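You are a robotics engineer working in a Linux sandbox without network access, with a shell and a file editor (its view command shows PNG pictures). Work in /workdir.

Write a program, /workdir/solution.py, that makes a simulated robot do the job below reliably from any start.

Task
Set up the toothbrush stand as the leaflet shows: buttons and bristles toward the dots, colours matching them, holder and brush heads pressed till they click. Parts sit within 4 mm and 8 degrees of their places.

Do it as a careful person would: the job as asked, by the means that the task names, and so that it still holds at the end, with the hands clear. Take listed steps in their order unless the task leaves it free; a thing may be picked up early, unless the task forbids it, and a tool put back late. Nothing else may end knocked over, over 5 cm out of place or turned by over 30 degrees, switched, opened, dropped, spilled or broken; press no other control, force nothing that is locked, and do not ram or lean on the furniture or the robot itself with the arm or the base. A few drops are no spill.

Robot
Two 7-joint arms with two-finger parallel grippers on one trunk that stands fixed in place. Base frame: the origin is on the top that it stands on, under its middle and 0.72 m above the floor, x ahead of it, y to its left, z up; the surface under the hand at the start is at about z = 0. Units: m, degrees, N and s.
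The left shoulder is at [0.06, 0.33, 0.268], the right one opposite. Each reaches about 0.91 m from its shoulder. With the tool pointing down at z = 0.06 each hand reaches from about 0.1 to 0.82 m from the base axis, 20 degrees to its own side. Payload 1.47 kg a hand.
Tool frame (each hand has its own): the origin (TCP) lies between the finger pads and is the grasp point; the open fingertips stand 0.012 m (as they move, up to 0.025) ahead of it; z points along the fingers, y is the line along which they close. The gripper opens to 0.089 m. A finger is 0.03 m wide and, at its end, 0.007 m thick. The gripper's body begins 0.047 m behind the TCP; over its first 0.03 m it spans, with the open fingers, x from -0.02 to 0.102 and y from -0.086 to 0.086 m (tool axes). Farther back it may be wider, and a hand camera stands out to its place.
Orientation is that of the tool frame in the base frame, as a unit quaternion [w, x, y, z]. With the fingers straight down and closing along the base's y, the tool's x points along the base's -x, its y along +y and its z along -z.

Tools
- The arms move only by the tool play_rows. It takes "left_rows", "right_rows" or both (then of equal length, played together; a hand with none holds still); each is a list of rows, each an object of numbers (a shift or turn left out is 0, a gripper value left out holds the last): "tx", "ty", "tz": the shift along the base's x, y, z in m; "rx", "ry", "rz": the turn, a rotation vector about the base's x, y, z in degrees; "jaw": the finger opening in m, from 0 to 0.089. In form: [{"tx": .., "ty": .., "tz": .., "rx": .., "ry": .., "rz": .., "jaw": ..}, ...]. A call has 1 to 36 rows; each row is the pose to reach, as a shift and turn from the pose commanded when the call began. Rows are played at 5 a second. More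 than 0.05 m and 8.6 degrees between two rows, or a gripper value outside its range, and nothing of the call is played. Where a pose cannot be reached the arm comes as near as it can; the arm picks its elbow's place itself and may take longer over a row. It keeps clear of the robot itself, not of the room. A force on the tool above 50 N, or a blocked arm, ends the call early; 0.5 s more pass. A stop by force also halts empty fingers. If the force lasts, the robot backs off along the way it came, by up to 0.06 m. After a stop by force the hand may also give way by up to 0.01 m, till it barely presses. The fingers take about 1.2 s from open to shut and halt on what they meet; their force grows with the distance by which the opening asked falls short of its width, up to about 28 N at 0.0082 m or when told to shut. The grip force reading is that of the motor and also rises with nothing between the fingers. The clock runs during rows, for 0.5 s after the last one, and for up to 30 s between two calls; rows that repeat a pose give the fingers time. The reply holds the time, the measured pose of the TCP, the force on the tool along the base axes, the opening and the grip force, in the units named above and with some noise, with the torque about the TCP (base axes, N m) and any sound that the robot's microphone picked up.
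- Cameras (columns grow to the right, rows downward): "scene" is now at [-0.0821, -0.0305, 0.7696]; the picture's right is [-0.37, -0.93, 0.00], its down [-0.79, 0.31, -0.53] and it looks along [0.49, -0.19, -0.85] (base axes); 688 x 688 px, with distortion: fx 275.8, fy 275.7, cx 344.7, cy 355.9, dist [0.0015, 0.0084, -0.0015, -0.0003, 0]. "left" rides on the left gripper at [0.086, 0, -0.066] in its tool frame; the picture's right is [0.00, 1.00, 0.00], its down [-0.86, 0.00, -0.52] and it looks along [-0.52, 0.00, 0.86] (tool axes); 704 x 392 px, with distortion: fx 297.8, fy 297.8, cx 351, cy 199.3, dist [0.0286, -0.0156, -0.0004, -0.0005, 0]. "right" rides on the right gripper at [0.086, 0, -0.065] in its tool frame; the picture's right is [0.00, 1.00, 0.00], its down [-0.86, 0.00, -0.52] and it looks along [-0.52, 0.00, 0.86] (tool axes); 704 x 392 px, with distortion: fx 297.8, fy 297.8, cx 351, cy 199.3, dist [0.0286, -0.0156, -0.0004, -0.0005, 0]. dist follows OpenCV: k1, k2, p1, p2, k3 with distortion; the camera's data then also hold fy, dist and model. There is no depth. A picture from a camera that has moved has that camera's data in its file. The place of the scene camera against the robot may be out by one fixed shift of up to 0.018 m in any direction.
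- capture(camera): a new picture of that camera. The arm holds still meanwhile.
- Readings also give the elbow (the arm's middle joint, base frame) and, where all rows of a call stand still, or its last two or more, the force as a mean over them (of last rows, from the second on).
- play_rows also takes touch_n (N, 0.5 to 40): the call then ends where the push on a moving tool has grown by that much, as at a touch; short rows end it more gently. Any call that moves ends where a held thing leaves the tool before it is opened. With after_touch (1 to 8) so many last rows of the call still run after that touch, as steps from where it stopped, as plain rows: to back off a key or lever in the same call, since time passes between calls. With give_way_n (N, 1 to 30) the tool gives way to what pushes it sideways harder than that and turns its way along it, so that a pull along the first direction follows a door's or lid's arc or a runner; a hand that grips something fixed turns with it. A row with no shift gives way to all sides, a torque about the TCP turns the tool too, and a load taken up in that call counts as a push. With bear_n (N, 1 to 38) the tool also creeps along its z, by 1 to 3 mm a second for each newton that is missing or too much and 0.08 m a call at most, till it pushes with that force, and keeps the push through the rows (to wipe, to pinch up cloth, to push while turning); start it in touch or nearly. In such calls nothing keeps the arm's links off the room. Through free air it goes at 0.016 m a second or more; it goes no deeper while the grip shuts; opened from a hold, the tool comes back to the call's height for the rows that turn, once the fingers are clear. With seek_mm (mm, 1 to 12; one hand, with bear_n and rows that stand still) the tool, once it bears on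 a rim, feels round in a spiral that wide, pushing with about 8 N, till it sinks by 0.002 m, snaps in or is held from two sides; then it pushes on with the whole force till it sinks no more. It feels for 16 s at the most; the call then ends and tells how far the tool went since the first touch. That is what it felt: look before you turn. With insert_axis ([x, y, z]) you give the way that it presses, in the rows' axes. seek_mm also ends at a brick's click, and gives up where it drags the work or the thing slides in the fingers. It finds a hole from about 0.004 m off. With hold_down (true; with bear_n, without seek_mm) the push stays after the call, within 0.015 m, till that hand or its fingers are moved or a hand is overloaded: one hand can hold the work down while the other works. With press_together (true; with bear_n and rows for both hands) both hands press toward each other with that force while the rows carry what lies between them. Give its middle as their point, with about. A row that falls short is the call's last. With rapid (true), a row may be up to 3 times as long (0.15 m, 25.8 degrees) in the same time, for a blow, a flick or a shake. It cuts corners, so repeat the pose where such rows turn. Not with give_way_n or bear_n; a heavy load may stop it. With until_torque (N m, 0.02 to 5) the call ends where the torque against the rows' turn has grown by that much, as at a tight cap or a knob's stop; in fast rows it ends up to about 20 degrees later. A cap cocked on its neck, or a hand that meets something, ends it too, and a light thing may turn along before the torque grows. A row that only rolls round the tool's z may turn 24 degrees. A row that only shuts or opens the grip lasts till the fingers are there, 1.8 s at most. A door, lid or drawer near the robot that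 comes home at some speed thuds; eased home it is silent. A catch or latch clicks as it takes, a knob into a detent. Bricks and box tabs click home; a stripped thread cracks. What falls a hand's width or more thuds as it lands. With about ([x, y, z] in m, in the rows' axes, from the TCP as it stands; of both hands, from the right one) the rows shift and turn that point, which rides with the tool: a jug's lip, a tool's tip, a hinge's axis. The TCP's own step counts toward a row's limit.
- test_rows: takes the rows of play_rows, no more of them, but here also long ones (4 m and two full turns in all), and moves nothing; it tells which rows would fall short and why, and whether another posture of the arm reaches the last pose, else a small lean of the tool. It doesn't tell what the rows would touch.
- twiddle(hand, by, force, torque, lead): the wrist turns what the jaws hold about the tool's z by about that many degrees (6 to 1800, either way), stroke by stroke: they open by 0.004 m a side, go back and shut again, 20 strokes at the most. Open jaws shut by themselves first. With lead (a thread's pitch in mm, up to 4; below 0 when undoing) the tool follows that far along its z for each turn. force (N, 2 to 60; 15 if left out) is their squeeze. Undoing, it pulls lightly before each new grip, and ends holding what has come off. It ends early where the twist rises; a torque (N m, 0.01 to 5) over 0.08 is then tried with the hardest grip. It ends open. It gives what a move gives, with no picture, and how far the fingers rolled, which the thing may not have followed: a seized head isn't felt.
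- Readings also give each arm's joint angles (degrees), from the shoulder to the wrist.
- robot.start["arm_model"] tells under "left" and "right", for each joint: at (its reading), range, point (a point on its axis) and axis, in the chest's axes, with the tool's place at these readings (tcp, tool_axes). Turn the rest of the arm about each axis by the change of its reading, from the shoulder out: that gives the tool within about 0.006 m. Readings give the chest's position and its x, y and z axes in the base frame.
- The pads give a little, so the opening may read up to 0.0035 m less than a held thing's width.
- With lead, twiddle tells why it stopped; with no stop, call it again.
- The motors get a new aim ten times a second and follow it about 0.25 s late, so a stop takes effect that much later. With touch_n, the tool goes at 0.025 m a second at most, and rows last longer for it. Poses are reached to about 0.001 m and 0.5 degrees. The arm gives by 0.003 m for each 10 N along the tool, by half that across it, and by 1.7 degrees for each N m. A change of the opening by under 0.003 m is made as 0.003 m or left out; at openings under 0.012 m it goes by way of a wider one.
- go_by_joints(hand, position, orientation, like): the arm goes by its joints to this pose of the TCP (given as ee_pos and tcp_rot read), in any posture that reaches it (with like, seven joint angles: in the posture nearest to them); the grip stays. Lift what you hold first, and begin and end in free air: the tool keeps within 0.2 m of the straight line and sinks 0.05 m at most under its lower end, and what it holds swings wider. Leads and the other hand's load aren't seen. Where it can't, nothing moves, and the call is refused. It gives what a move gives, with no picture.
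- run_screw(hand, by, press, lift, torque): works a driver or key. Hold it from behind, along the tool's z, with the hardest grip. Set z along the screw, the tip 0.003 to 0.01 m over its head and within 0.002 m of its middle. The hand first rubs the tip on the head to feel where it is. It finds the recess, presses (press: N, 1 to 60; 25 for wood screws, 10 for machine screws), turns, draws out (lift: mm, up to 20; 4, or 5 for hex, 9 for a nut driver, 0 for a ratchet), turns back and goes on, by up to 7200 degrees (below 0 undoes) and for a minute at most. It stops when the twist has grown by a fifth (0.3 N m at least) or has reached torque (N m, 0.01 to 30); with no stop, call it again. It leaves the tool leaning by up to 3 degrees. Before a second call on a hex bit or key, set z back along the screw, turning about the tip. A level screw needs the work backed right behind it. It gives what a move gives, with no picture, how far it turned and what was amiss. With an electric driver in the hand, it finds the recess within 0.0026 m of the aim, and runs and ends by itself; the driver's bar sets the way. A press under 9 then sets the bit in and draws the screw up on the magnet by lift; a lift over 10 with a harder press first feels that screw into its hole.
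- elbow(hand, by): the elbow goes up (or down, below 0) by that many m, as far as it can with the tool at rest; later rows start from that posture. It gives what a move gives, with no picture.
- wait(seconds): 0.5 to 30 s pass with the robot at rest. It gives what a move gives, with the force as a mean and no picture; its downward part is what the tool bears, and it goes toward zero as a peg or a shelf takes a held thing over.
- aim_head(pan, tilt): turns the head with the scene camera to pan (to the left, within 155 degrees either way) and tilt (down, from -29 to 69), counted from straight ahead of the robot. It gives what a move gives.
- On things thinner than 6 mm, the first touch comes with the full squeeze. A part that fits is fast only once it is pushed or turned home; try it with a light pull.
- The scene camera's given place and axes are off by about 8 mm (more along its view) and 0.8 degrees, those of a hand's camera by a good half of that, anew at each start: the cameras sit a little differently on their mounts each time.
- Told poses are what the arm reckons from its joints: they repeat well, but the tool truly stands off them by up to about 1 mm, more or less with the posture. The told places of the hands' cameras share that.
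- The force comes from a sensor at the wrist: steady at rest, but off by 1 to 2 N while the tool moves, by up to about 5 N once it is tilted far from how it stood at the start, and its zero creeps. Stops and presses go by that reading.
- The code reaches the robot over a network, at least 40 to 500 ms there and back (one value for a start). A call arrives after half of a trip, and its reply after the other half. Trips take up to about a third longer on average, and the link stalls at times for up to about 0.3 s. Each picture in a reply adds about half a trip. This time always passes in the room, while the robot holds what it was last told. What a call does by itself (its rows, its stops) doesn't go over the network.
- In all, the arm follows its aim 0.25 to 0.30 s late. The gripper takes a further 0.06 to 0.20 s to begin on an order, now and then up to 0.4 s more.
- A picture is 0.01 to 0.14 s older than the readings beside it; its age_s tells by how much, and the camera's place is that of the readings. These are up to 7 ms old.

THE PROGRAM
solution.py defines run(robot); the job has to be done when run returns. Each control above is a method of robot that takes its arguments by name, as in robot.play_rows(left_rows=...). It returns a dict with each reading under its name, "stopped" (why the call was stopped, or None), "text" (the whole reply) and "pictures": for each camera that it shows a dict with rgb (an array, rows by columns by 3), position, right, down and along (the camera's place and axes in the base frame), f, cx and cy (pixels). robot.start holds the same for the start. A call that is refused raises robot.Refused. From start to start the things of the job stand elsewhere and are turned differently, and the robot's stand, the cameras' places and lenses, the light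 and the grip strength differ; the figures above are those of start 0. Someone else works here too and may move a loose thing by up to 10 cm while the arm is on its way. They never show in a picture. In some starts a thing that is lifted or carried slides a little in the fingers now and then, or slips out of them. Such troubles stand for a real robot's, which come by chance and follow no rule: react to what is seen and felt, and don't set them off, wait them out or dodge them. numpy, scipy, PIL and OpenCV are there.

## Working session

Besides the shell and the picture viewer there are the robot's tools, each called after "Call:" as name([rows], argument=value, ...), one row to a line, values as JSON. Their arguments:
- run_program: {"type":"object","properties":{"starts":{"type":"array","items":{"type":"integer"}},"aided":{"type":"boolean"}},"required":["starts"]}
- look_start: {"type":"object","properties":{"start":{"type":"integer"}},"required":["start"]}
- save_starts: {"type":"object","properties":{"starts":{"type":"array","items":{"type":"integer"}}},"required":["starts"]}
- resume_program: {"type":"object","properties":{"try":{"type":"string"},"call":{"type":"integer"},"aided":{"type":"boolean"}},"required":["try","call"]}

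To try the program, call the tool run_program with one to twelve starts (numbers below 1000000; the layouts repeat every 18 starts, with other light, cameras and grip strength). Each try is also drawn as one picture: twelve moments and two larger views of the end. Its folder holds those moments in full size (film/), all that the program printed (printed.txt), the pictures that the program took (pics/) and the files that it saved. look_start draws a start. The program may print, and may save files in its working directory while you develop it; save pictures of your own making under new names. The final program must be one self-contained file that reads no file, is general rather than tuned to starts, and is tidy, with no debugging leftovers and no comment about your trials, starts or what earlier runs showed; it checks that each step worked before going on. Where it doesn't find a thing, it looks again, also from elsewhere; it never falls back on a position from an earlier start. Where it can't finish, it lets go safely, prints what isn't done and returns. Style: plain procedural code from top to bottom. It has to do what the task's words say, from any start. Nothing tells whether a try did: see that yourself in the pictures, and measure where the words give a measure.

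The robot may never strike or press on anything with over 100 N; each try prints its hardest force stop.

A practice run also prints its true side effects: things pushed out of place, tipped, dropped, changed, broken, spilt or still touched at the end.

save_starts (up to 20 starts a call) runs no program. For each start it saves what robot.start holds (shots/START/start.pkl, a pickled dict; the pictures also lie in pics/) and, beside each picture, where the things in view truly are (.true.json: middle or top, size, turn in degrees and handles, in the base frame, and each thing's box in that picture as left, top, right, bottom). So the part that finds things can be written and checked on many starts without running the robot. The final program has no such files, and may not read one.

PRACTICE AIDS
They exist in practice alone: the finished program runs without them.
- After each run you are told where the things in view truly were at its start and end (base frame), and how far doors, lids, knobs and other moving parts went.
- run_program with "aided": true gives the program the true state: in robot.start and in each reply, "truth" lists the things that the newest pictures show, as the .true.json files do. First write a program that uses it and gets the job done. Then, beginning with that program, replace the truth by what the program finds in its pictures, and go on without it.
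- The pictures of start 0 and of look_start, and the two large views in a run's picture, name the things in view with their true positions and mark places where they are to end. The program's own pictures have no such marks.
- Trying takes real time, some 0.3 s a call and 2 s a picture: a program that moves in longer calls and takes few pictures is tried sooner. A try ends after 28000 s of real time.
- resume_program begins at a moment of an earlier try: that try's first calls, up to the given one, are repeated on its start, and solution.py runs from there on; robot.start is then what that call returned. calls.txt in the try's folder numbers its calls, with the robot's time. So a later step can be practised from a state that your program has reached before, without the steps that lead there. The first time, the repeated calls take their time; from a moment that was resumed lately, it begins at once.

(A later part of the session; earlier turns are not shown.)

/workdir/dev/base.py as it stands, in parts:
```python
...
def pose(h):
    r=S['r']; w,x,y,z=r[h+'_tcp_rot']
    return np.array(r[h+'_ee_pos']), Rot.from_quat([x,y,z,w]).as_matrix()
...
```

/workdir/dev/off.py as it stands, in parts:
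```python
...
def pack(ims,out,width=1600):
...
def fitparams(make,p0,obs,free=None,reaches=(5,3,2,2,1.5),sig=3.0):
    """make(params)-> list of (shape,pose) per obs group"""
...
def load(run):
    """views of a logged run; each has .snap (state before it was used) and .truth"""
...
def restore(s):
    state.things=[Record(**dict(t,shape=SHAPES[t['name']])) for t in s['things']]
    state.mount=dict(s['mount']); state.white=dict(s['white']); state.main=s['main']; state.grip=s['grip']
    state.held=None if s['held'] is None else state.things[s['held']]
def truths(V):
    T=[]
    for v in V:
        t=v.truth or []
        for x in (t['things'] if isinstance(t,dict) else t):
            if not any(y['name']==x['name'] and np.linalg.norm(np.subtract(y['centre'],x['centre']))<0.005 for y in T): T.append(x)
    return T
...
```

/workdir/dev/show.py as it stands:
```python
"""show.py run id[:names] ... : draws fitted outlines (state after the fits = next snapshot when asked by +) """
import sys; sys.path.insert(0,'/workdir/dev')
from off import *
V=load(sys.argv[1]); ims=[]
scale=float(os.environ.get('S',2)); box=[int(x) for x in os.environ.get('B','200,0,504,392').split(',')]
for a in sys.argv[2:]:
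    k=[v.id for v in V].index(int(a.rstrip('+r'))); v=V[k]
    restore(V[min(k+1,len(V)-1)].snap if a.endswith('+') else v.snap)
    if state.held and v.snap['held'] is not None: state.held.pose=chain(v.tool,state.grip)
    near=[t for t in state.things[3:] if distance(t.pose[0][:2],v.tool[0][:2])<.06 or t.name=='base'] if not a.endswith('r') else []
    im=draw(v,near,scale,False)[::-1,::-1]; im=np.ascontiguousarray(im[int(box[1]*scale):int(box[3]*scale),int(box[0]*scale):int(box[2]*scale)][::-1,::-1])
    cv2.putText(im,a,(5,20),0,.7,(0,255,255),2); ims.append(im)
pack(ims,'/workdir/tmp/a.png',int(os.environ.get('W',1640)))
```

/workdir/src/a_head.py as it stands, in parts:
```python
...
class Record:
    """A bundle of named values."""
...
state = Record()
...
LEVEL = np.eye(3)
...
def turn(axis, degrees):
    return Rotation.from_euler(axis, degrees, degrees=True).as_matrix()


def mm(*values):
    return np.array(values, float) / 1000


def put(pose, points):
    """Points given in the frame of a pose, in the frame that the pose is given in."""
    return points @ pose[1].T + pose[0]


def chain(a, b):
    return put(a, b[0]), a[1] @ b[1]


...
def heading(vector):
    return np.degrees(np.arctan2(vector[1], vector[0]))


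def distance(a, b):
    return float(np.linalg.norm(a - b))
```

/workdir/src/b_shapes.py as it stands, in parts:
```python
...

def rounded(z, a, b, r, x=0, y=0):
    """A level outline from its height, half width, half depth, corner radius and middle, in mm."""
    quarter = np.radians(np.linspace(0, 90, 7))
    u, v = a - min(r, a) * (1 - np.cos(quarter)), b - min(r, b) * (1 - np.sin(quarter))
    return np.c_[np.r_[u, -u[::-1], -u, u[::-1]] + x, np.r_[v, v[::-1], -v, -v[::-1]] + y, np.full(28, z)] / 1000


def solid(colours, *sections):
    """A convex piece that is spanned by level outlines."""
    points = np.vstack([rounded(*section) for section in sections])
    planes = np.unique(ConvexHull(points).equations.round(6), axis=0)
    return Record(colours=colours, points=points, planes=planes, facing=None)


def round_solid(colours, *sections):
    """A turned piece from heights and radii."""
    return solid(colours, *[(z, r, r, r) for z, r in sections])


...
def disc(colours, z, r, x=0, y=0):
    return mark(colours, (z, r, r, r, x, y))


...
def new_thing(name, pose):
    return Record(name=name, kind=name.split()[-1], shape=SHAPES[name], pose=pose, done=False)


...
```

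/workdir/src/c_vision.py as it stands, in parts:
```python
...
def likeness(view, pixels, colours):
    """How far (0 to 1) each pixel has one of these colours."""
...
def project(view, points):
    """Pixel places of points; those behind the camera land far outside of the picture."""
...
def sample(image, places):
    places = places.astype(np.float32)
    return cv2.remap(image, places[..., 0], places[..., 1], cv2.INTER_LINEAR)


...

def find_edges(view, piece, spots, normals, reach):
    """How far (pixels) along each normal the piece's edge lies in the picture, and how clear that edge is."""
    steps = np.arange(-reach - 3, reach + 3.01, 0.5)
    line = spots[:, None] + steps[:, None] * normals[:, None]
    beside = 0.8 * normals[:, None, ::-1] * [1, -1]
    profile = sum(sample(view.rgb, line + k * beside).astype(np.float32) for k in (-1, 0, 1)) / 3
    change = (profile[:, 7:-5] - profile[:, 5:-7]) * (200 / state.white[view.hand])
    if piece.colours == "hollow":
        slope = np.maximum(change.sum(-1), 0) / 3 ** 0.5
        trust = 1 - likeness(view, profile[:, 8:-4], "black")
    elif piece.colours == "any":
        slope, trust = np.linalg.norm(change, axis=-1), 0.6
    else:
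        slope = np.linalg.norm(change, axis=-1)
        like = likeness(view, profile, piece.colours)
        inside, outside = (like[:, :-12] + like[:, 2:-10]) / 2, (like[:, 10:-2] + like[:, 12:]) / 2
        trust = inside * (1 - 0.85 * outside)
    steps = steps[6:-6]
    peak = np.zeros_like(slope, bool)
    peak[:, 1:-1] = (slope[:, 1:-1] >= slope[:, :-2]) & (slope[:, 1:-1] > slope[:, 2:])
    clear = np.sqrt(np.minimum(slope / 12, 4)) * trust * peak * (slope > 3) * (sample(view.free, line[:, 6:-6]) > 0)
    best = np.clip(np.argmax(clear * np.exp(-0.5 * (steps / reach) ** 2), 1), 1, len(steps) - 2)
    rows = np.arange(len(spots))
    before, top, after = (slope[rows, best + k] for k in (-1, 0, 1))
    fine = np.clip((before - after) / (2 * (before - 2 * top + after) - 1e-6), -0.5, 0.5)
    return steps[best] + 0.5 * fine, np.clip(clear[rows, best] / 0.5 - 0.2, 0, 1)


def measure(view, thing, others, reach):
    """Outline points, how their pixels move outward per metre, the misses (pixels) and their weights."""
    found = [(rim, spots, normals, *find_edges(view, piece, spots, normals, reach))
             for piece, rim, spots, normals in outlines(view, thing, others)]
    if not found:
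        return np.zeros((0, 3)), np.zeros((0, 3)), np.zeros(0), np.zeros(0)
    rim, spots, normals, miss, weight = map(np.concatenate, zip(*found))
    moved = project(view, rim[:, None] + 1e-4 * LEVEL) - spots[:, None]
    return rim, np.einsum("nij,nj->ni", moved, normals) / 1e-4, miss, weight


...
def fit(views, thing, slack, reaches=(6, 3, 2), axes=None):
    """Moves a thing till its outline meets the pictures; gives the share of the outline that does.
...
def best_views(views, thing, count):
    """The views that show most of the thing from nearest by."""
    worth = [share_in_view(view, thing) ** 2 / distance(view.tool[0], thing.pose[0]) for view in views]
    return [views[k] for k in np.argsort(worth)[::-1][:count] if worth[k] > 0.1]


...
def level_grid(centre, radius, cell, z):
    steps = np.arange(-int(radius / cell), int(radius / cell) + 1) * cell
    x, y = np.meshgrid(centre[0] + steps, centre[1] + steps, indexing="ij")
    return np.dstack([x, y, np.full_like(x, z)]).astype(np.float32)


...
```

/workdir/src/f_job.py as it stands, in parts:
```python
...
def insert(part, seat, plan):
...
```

View /workdir/tmp/a.png

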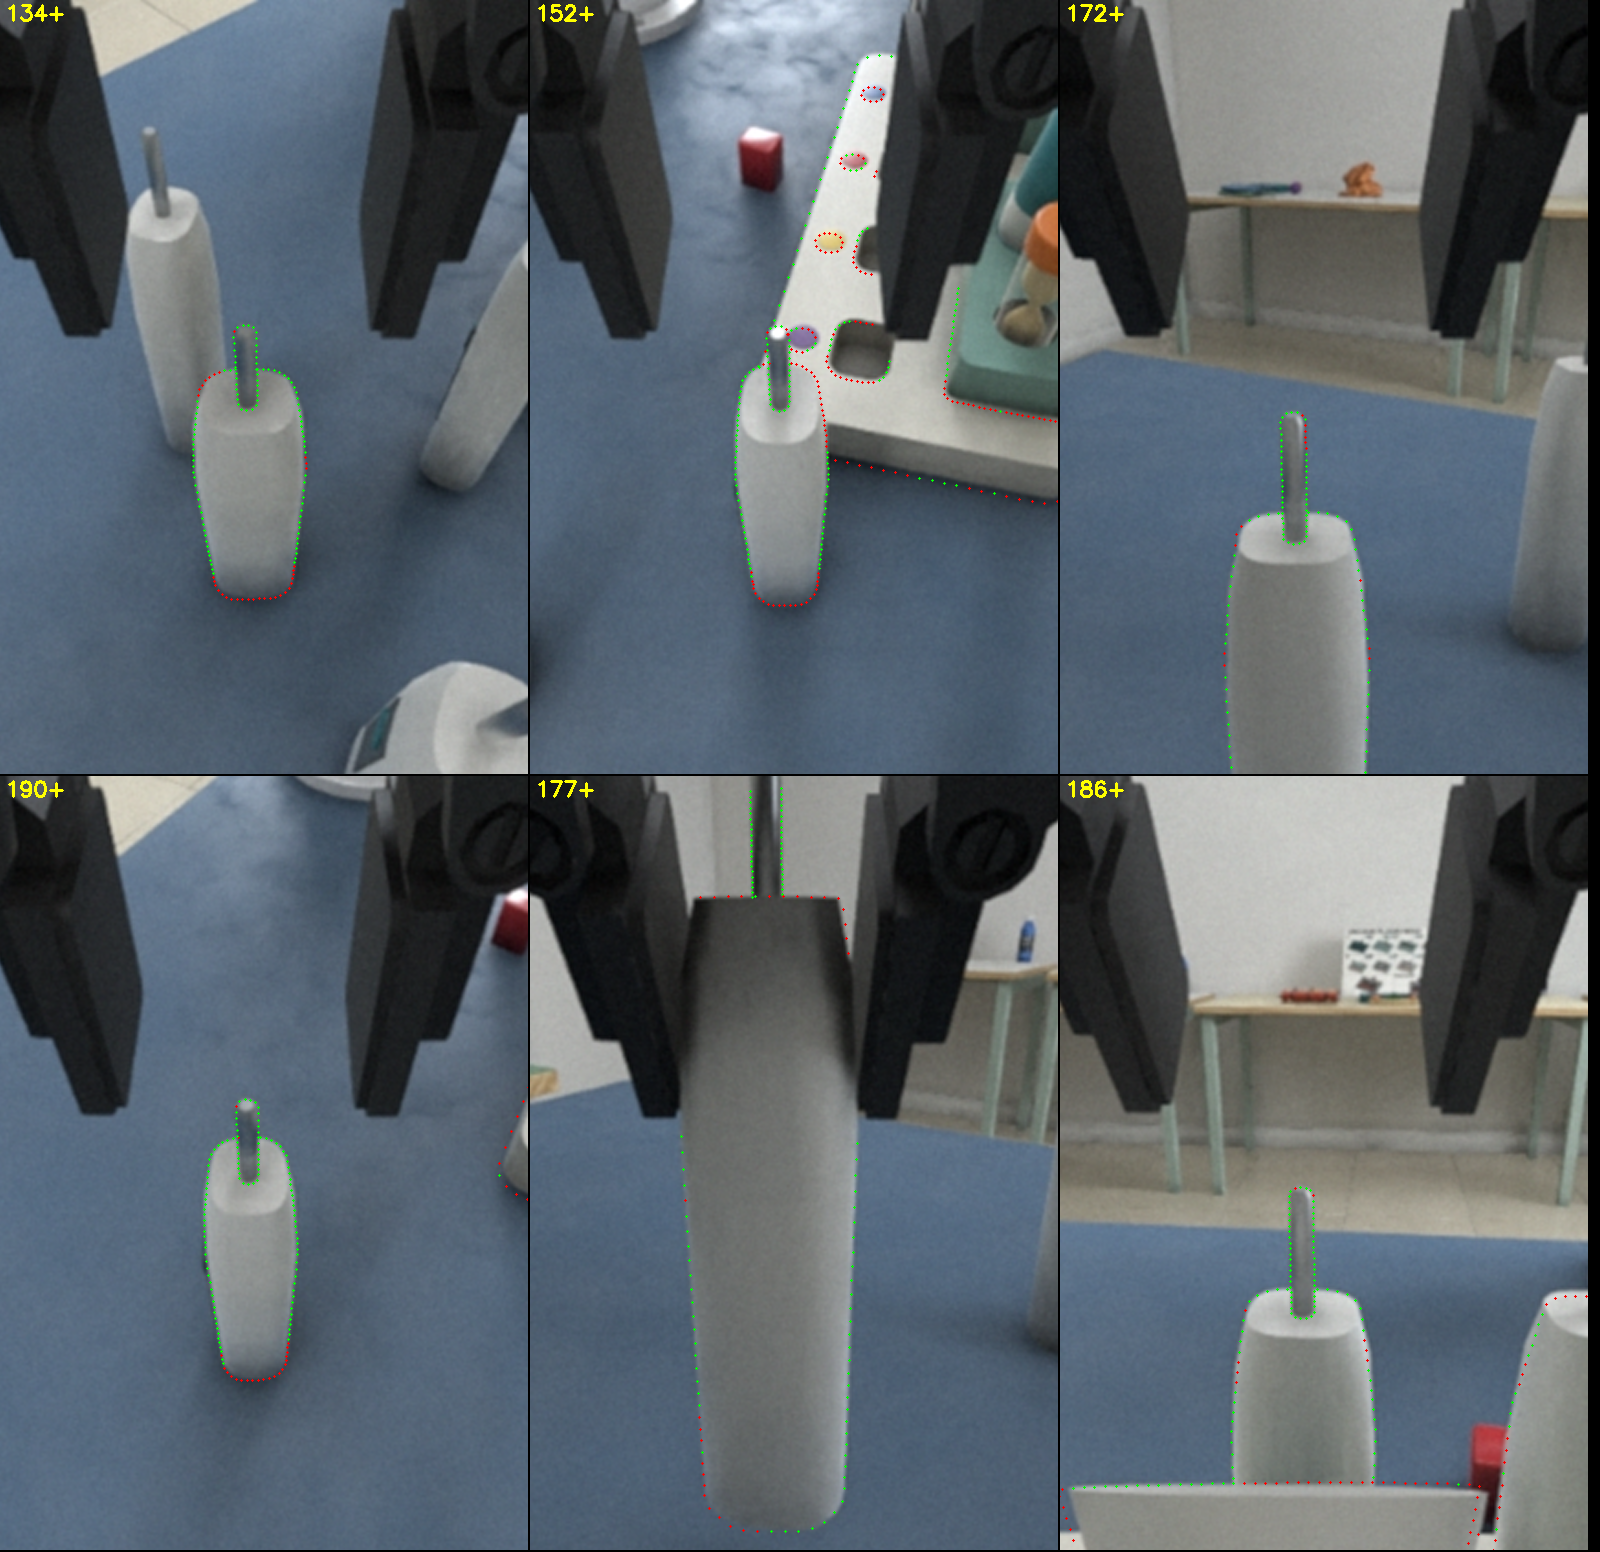

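```bash
cd /workdir && S=4 B=285,130,419,340 W=1620 python dev/show.py 013_start14 379+ 384 384+ 416+ 421 398+
```

```text
(no output)
```

View /workdir/tmp/a.png

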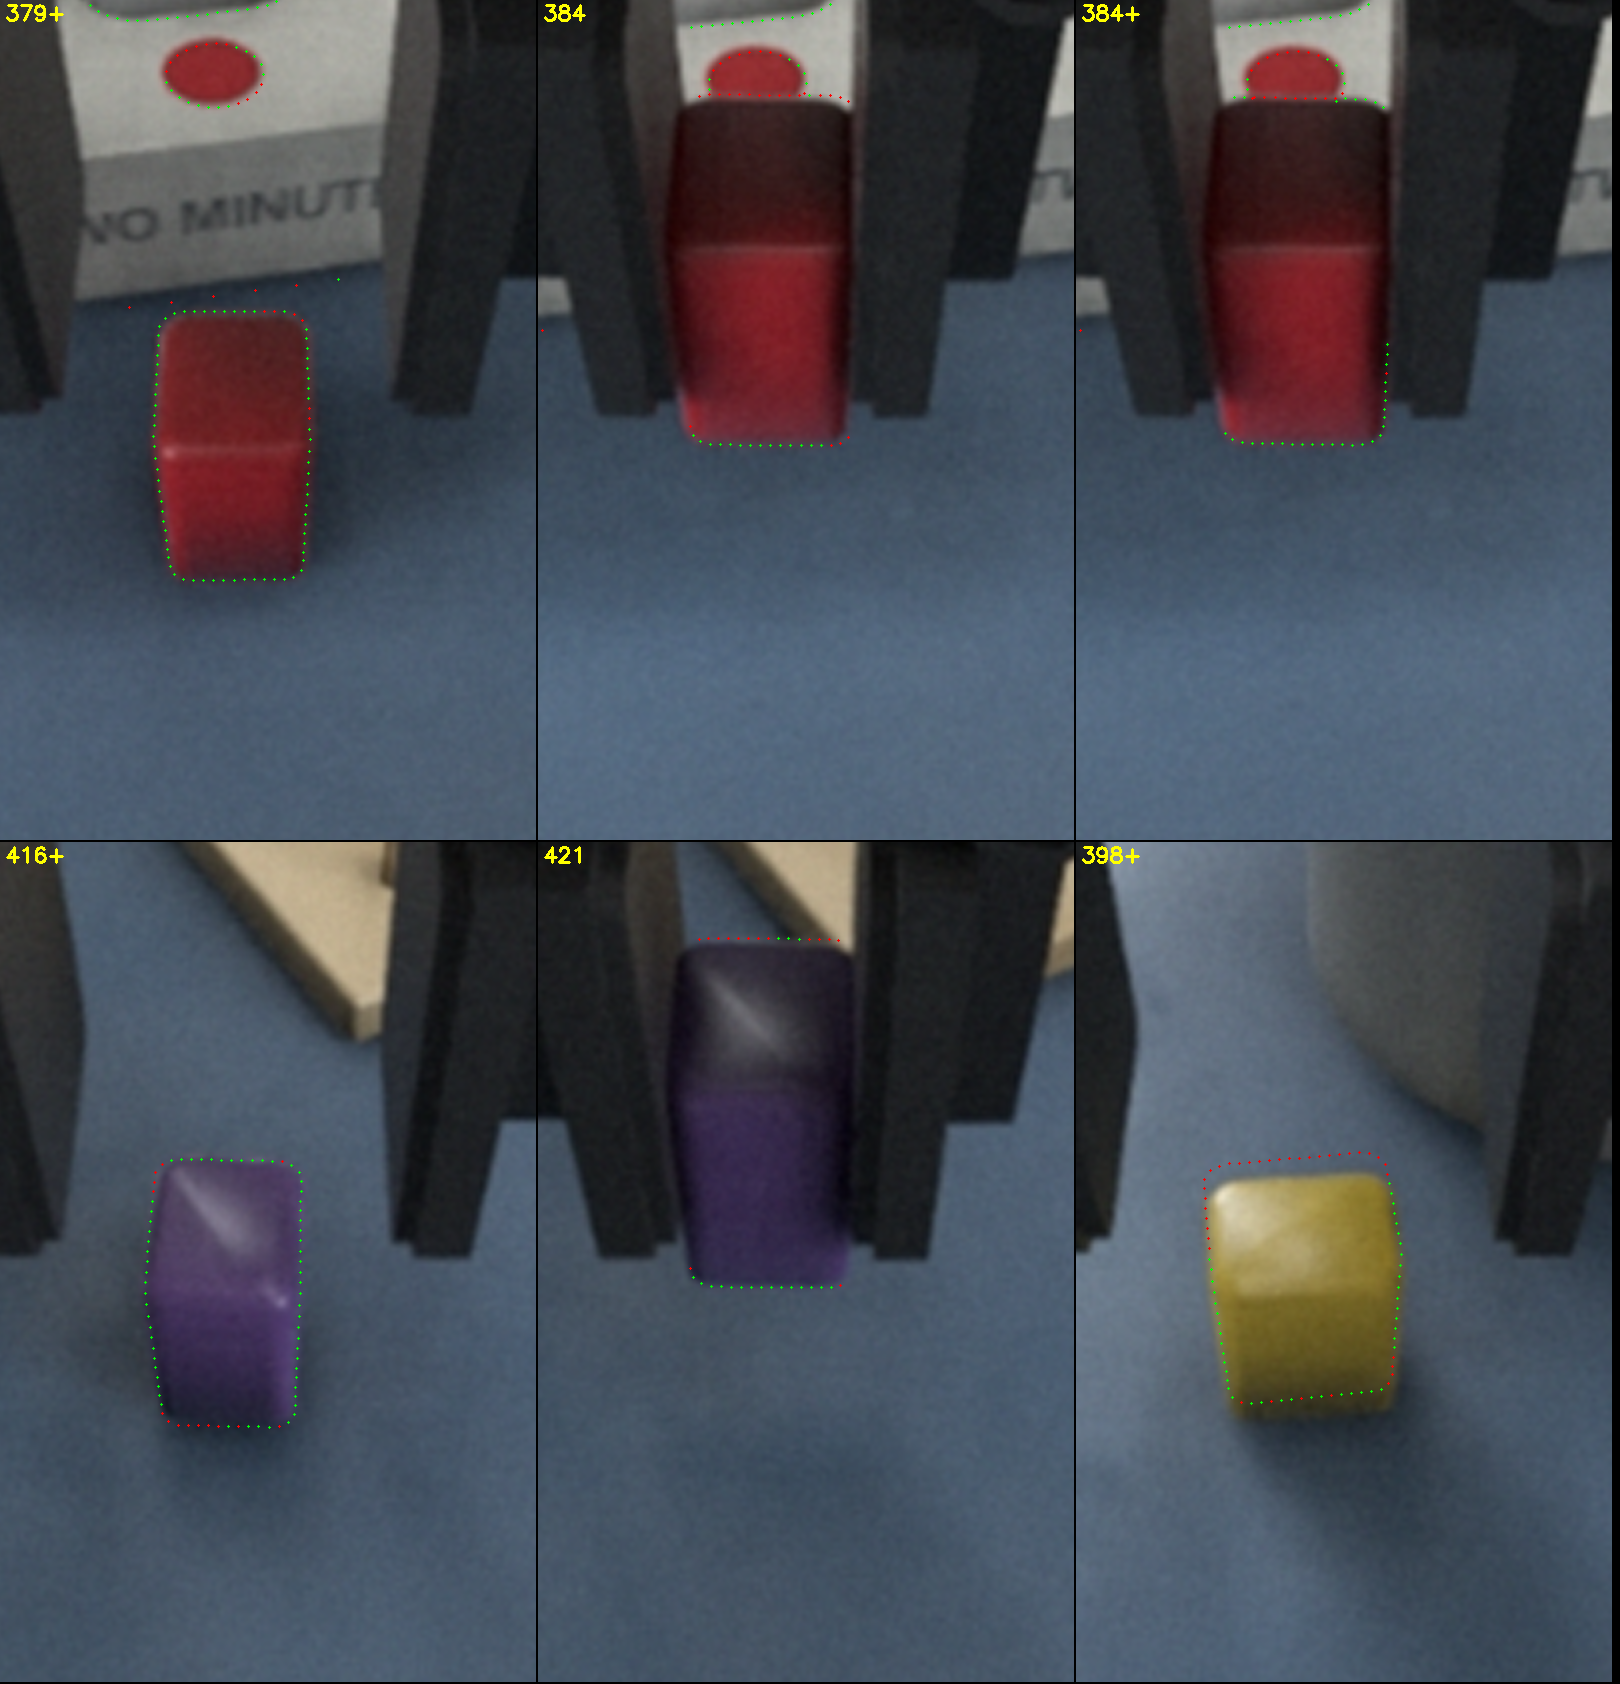

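```bash
cd /workdir && python - <<'E'
p='src/c_vision.py'; s=open(p).read()
a=s.index('def find_edges('); b=s.index('def measure(')
s=s[:a]+'''def find_edges(view, piece, spots, normals, reach):
    """How far (pixels) along each normal the piece's edge lies in the picture, and how clear that edge is."""
    steps = np.arange(-reach - 8, reach + 3.01, 0.5)
    line = spots[:, None] + steps[:, None] * normals[:, None]
    beside = 0.8 * normals[:, None, ::-1] * [1, -1]
    profile = sum(sample(view.rgb, line + k * beside).astype(np.float32) for k in (-1, 0, 1)) / 3

    def at(values, pixels=0):
        return values[:, 16 + int(2 * pixels):len(steps) - 6 + int(2 * pixels)]

    change = (at(profile, 0.5) - at(profile, -0.5)) * (200 / state.white[view.hand])
    slope, trust = np.linalg.norm(change, axis=-1), 0.6
    if piece.colours == "hollow":
        slope, trust = np.maximum(change.sum(-1), 0) / 3 ** 0.5, 1 - likeness(view, at(profile, 1), "black")
    elif piece.colours != "any":
        like = likeness(view, profile, piece.colours)
        inside = np.max([(at(like, -2) + at(like, -3)) / 2, 0.7 * at(like, -5), 0.5 * at(like, -8)], 0)
        trust = inside * (1 - 0.4 * (at(like, 2) + at(like, 3)))
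    offsets = at(steps[None])[0]
    peak = np.zeros_like(slope, bool)
    peak[:, 1:-1] = (slope[:, 1:-1] >= slope[:, :-2]) & (slope[:, 1:-1] > slope[:, 2:])
    clear = np.minimum(slope / 12, 3) ** 0.7 * trust * peak * (slope > 3) * (sample(view.free, at(line)) > 0)
    best = np.clip(np.argmax(clear * np.exp(-0.5 * (offsets / reach) ** 2), 1), 1, len(offsets) - 2)
    rows = np.arange(len(spots))
    before, top, after = (slope[rows, best + k] for k in (-1, 0, 1))
    fine = np.clip((before - after) / (2 * (before - 2 * top + after) - 1e-6), -0.5, 0.5)
    return offsets[best] + 0.5 * fine, np.clip(clear[rows, best] / 0.5 - 0.2, 0, 1)


'''+s[b:]
import shutil; shutil.copy(p,'tmp/c_vision_old.py')
open(p,'w').write(s)
E
cat > tmp/bench.py <<'E'
import sys; sys.path.insert(0,'dev')
from off import *
if len(sys.argv)>1: exec(open('tmp/c_vision_old.py').read())
V=load('013_start14'); rng=np.random.default_rng(0); out={}
for k,v in enumerate(V[15:-1],15):
    if v.snap['held'] is None and V[k+1].snap['held'] is not None:
        restore(v.snap); t=state.things[V[k+1].snap['held']]; p0=t.pose; R=[]
        for i in range(10):
            t.pose=(p0[0]+np.r_[rng.normal(0,.002,2),0],turn('z',rng.normal(0,3))@p0[1])
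            s=fit([v],t,(4,4,.3,0,0,8),(10,6,3,2),LEVEL); R.append([*(t.pose[0]-p0[0])[:2]*1000,heading((p0[1].T@t.pose[1])[:,0]),s])
        R=np.array(R); print(v.id,t.name,np.median(R,0).round(2),R.std(0).round(2))
E
python tmp/bench.py old > tmp/o1; python tmp/bench.py > tmp/o2; paste tmp/o1 tmp/o2 | sed 's/  */ /g'
```

```text
57 holder [-0.3 0.34 0.03 0.92] [0. 0. 0. 0.]	57 holder [-0.3 0.34 0.03 0.93] [0. 0. 0. 0.]
77 timer [ 0.01 -0.42 2.51 0.72] [0.02 0.01 2.82 0. ]	77 timer [ 0.01 -0.42 1.9 0.75] [0.02 0.01 2.74 0. ]
97 tube [-0.27 0.62 -0.16 0.67] [0.03 0.03 0.24 0.01]	97 tube [-0.17 0.65 0.21 0.66] [0.02 0.01 0.1 0.01]
115 tumbler [ 0.02 -0.03 2.78 0.82] [0.02 0.01 3.96 0. ]	115 tumbler [ 0.03 -0.03 2.33 0.87] [0.02 0.01 3.72 0.01]
134 handle [ 0.61 -0.43 2.79 0.76] [0.02 0.01 0.44 0. ]	134 handle [ 0.49 -0.43 3.37 0.83] [0.02 0.01 0.36 0.01]
152 handle [ 0.09 -0.06 1.3 0.69] [0.38 0.18 0.24 0.02]	152 handle [ 0.05 -0.04 1.33 0.78] [0.01 0.01 0.15 0. ]
172 handle [ 1.38 -1.11 5.32 0.87] [0.01 0.02 0.21 0. ]	172 handle [ 1.38 -1.11 5.23 0.87] [0.01 0.03 0.2 0. ]
190 handle [-0.02 0.07 3.67 0.82] [0.22 0.91 7.42 0.19]	190 handle [-0.06 0.07 3.64 0.86] [0.32 0.94 4.87 0.21]
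210 blue ring [ 0.09 -1.11 -0.92 0.91] [0.01 0.02 2.14 0.01]	210 blue ring [ 0.09 -1.11 -0.74 0.91] [0.02 0.01 2.76 0.02]
227 red ring [-0.42 -0.79 -0.75 0.99] [0.01 0.01 2.93 0. ]	227 red ring [-0.42 -0.79 -0.71 0.99] [0.01 0.01 2.9 0. ]
244 yellow ring [-0.31 -0.31 -0.88 0.91] [2.57 0.09 2.26 0.26]	244 yellow ring [-0.31 -0.3 -0.74 0.91] [1.2 0.55 2.31 0.22]
262 purple ring [-0.53 -0.7 1.62 0.9 ] [0.02 0.01 2. 0.01]	262 purple ring [-0.54 -0.7 1.77 0.9 ] [0.01 0.02 2.2 0.01]
280 head [-0.04 -0.35 -0.74 0.65] [0.04 0.01 1.7 0.03]	280 head [-0.03 -0.37 -0.61 0.69] [0.03 0.03 1.02 0.03]
300 head [ 0.15 -0.87 1.42 0.68] [0.01 0.02 0.25 0.02]	300 head [ 0.17 -0.84 2.02 0.75] [0. 0.01 0.41 0.01]
322 head [ 0.12 -1.46 13.63 0.67] [0.1 0.06 5.52 0.05]	322 head [ 0.15 -1.44 13.91 0.73] [0.09 0.06 5.91 0.05]
341 head [ 0.47 -1.13 0.76 0.77] [0.01 0.01 0.34 0. ]	341 head [ 0.48 -1.14 0.69 0.81] [0.01 0.02 0.41 0.01]
362 blue cover [-0.27 0.42 -2.27 0.7 ] [0.08 0.01 0.42 0.01]	362 blue cover [-0.17 0.34 -1.79 0.77] [0.08 0.02 0.23 0.01]
379 red cover [0.4 0.43 1. 0.85] [0.01 0.01 0.07 0.01]	379 red cover [0.39 0.42 1.04 0.86] [0.01 0.01 0.06 0.01]
398 yellow cover [-0.43 0.25 7.03 0.56] [0.95 0.85 3.55 0.06]	398 yellow cover [-0.08 -0.6 5.64 0.74] [0.01 0.02 0.22 0.01]
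416 purple cover [ 0.92 -0.58 -0.75 0.82] [0.07 0.04 0.73 0.02]	416 purple cover [ 0.9 -0.62 -1.09 0.85] [0.04 0.02 0.47 0.01]
```

```bash
cd /workdir && python - <<'E'
p='src/b_shapes.py'; s=open(p).read()
a=s.index('def rounded('); b=s.index('def solid(')
s=s[:a]+'''def rounded(z, a, b, r, x=0, y=0, bulge=1):
    """A level outline from its height, half width, half depth, corner radius and middle, in mm."""
    rise = np.sin(np.radians(np.linspace(0, 90, 7))) ** (1 / bulge)
    u, v = a - min(r, a) * (1 - rise[::-1]), b - min(r, b) * (1 - rise)
    return np.c_[np.r_[u, -u[::-1], -u, u[::-1]] + x, np.r_[v, v[::-1], -v, -v[::-1]] + y, np.full(28, z)] / 1000


'''+s[b:]
open(p,'w').write(s)
E
cat > tmp/fs.py <<'E'
import sys; sys.path.insert(0,'dev')
from off import *
V=load('013_start14'); ID={v.id:v for v in V}; T=truths(V[:15]); restore(V[15].snap); things=list(state.things)
def groups(kind):
    G=[]
    for k,v in enumerate(V[15:-1],15):
        if v.snap['held'] is None and V[k+1].snap['held'] is not None:
            i=V[k+1].snap['held']
            if things[i].kind==kind: G.append((things[i],v,V[k+1],V[k+2]))
    return G
def go(kind,shape,p0,usetruth=False,inhand=True):
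    G=groups(kind); p0=dict(p0); obs=[]; state.things=[t for t in things[:5]]
    for g,(t,pre,lift,hov) in enumerate(G):
        x=min(T,key=lambda x:np.linalg.norm(np.array(x['centre'][:2])-t.pose[0][:2]))
        t.yaw=x['yaw'] if usetruth else heading(t.pose[1][:,0])
        p0.update({f'{g}x':t.pose[0][0]*1000,f'{g}y':t.pose[0][1]*1000,f'{g}yaw':t.yaw})
        obs.append([pre])
        if inhand:
            gp=lift.snap['grip']; p0.update({f'{g}gx':gp[0][0]*1000,f'{g}gy':0.}); obs.append([lift,])
    def make(p):
        out=[]
        for g,(t,pre,lift,hov) in enumerate(G):
            sh=shape(p,t); out.append((sh,(np.array([p[f'{g}x']/1000,p[f'{g}y']/1000,t.pose[0][2]]),turn('z',p[f'{g}yaw']))))
            if inhand:
                gp=lift.snap['grip']; out.append((sh,chain(lift.tool,(np.array([p[f'{g}gx']/1000,p[f'{g}gy']/1000,gp[0][2]]),gp[1]))))
        return out
    return fitparams(make,p0,obs,[k for k in p0 if not(usetruth and k.endswith('yaw'))],reaches=(4,3,2,2,1.5),sig=1.0)
if __name__=='__main__':
  for ih in (0,1):
    go('cover',lambda p,t:[solid(t.name.split()[0],(0,p['a'],p['b'],p['r']),(p['h']-p['c'],p['a'],p['b'],p['r']),(p['h'],p['a']-p['c'],p['b']-p['c'],p['r']))],dict(a=8.2,b=10.2,r=2.5,h=25.8,c=.8),False,ih)
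    go('ring',lambda p,t:[round_solid(t.name.split()[0],(0,p['r']),(p['h'],p['r'])),disc('hollow',p['h'],p['i'])],dict(r=9.1,h=8.1,i=3.3),False,ih)
    go('handle',lambda p,t:[solid('white',*[(z,p['a']*k,p['b']*k,99,0,0,p['n']) for z,k in ((0,p['k0']),(3,1),(p['z1'],1),(p['z2'],p['k2']),(p['z3'],p['k3']))]),round_solid('any',(p['z3'],p['s']),(p['top']-.7,p['s']),(p['top'],p['s']-.7))],dict(a=14.45,b=11.85,n=1.5,k0=.9,z1=80,z2=100,k2=.93,z3=115,k3=.77,s=2.2,top=140),True,ih)
E
python tmp/fs.py
```

```text
{'a': 8.23, 'b': 10.09, 'r': 2.99, 'h': 25.52, 'c': 1.08, '0x': 462.27, '0y': -169.54, '0yaw': -20.99, '1x': 273.4, '1y': -317.15, '1yaw': 129.02, '2x': 17.55, '2y': -94.25, '2yaw': 131.09, '3x': 171.82, '3y': 112.86, '3yaw': 14.5} support 0.8 med 0.24
{'r': 9.15, 'h': 8.22, 'i': 3.2, '0x': 109.19, '0y': -103.08, '0yaw': 13.82, '1x': 168.5, '1y': -145.23, '1yaw': -21.55, '2x': 293.85, '2y': 29.34, '2yaw': 3.49, '3x': 228.07, '3y': 59.01, '3yaw': -18.66} support 0.94 med 0.17
{'a': 14.76, 'b': 12.29, 'n': 1.15, 'k0': 0.86, 'z1': 79.69, 'z2': 100.52, 'k2': 0.91, 'z3': 115.5, 'k3': 0.75, 's': 2.14, 'top': 139.95, '0x': 525.63, '0y': -483.29, '1x': 476.4, '1y': -404.0, '2x': 591.96, '2y': -438.37, '3x': 464.69, '3y': -509.09} support 0.86 med 0.2
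{'a': 8.23, 'b': 10.06, 'r': 2.97, 'h': 25.36, 'c': 0.84, '0x': 462.35, '0y': -169.57, '0yaw': -20.9, '0gx': -0.86, '0gy': 0.41, '1x': 273.39, '1y': -317.18, '1yaw': 128.94, '1gx': 0.09, '1gy': 0.7, '2x': 17.66, '2y': -94.4, '2yaw': 131.3, '2gx': 0.35, '2gy': -0.13, '3x': 171.83, '3y': 112.8, '3yaw': 14.46, '3gx': -0.12, '3gy': 0.37} support 0.74 med 0.18
{'r': 9.16, 'h': 7.98, 'i': 3.27, '0x': 109.06, '0y': -103.14, '0yaw': 13.87, '0gx': 0.05, '0gy': 0.35, '1x': 168.4, '1y': -145.24, '1yaw': -21.44, '1gx': 0.49, '1gy': 0.33, '2x': 293.76, '2y': 29.26, '2yaw': 3.57, '2gx': 0.37, '2gy': 0.34, '3x': 227.94, '3y': 58.97, '3yaw': -18.61, '3gx': -0.04, '3gy': 0.37} support 0.81 med 0.16
{'a': 14.87, 'b': 12.35, 'n': 1.08, 'k0': 0.83, 'z1': 79.79, 'z2': 100.34, 'k2': 0.9, 'z3': 115.02, 'k3': 0.76, 's': 2.11, 'top': 139.69, '0x': 525.35, '0y': -483.32, '0gx': 1.12, '0gy': 0.37, '1x': 476.17, '1y': -403.9, '1gx': 0.61, '1gy': 0.58, '2x': 591.81, '2y': -439.0, '2gx': 62.02, '2gy': 0.52, '3x': 464.38, '3y': -509.04, '3gx': 1.37, '3gy': 0.71} support 0.85 med 0.24
```

```bash
cd /workdir && cat > tmp/t4.py <<'E'
import sys; sys.path.insert(0,'tmp')
from fs import *
ims=[]
for t,pre,lift,hov in groups('handle'):
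    x=min(T,key=lambda x:np.linalg.norm(np.array(x['centre'][:2])-t.pose[0][:2]))
    k=[v.id for v in V].index(pre.id); p=[q for q in V[k+1].snap['things'] if q['name']=='handle']; p=min(p,key=lambda q:distance(q['pose'][0][:2],t.pose[0][:2]))['pose']
    pose=(np.r_[p[0][:2],0],turn('z',x['yaw']))
    for v in [pre]+best_views(V[:12],t,1):
        g=level_grid((0,0),.02,.0001,.115).transpose(1,0,2)[::-1]
        im=cv2.remap(v.rgb,*project(v,put(pose,g)).astype(np.float32).transpose(2,0,1),cv2.INTER_CUBIC)[:,:,::-1].copy()
        im=np.clip((im.astype(float)-60)*1.8,0,255).astype(np.uint8)
        for q in rounded(115,11.15,9.1,7.5): cv2.circle(im,(int(200+q[0]*1e4),int(200-q[1]*1e4)),1,(0,0,255),-1)
        ims.append(im)
pack(ims,'tmp/a.png',1620)
E
python tmp/t4.py
```

```text
(no output)
```

View /workdir/tmp/a.png

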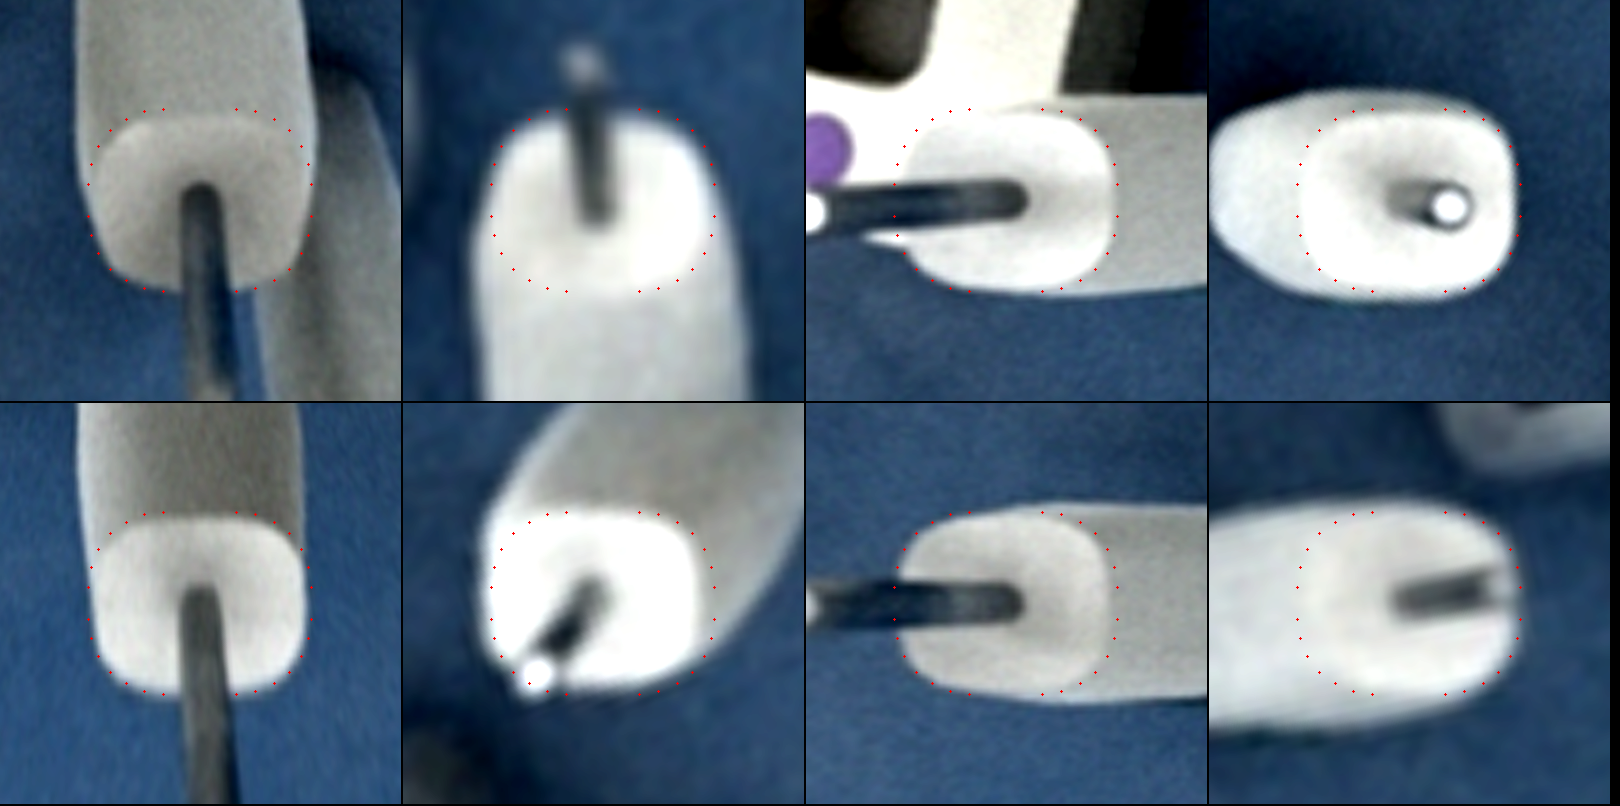

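```bash
cd /workdir && cat > tmp/t4.py <<'E'
import sys; sys.path.insert(0,'tmp')
from fs import *
G=groups('handle'); p0=dict(a=14.45,b=11.85,n=1.5,k0=.9,z0=3,z1=75,z2=100,k2=.92,z3=115,k3=.75,s=2.1,top=140); obs=[]; info=[]
state.things=things[:5]
for g,(t,pre,lift,hov) in enumerate(G):
    x=min(T,key=lambda x:np.linalg.norm(np.array(x['centre'][:2])-t.pose[0][:2]))
    for j,v in enumerate([pre]+best_views(V[:12],t,6)):
        k=f'{g}_{j}'; q=new_thing('handle',(t.pose[0],turn('z',x['yaw']))); fit([v],q,(3,3,0,0,0,0),(4,3,2))
        p0.update({k+'x':q.pose[0][0]*1000,k+'y':q.pose[0][1]*1000,k+'yaw':x['yaw']}); obs.append([v]); info.append(k)
def shape(p): return [solid('white',*[(z,p['a']*k,p['b']*k,99,0,0,p['n']) for z,k in ((0,p['k0']),(p['z0'],1),(p['z1'],1),(p['z2'],p['k2']),(p['z3'],p['k3']))]),round_solid('any',(p['z3'],p['s']),(p['top']-.7,p['s']),(p['top'],p['s']-.7))]
def make(p):
    sh=shape(p); return [(sh,P(p,k)) for k in info]
import io,contextlib
with contextlib.redirect_stdout(io.StringIO()) as o: p=fitparams(make,p0,obs,[k for k in p0 if not k.endswith('yaw')],reaches=(3,2,2,1.5),sig=2.0)
print({k:round(float(v),2) for k,v in p.items() if '_' not in k},o.getvalue()[-30:])
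for n in (p['n'],1.5):
  sh=shape(dict(p,n=n))
  for g,(t,pre,lift,hov) in enumerate(G):
    out=[]
    for vs in ([pre],best_views(V[:12],t,5),best_views(V[:12],t,10)):
        q=Record(shape=sh,pose=(t.pose[0],turn('z',p[f'{g}_0yaw']+2))); s=fit(vs,q,(3,3,0,0,0,20),(4,3,2,2)); out.append((round(heading(q.pose[1][:,0])-p[f'{g}_0yaw'],1),round(s,2)))
    print(np.array(out).ravel())
E
python tmp/t4.py
```

```text
{'a': 14.72, 'b': 12.12, 'n': 1.46, 'k0': 0.85, 'z0': 3.62, 'z1': 75.69, 'z2': 101.02, 'k2': 0.93, 'z3': 115.17, 'k3': 0.73, 's': 2.11, 'top': 139.75} 508.53} support 0.88 med 0.17

[ 2.3   0.87  0.9   0.94 -0.3   0.94]
[ 0.7   0.79  0.5   0.86 -0.4   0.83]
[4.4  0.94 0.8  0.89 1.2  0.86]
[ 1.8   0.87 -0.9   0.81 -0.6   0.82]
[ 2.1   0.86  0.3   0.94 -0.1   0.94]
[0.7  0.79 1.   0.85 0.1  0.83]
[4.5  0.98 0.8  0.88 1.2  0.85]
[ 1.8   0.87 -0.4   0.81 -1.    0.83]
```

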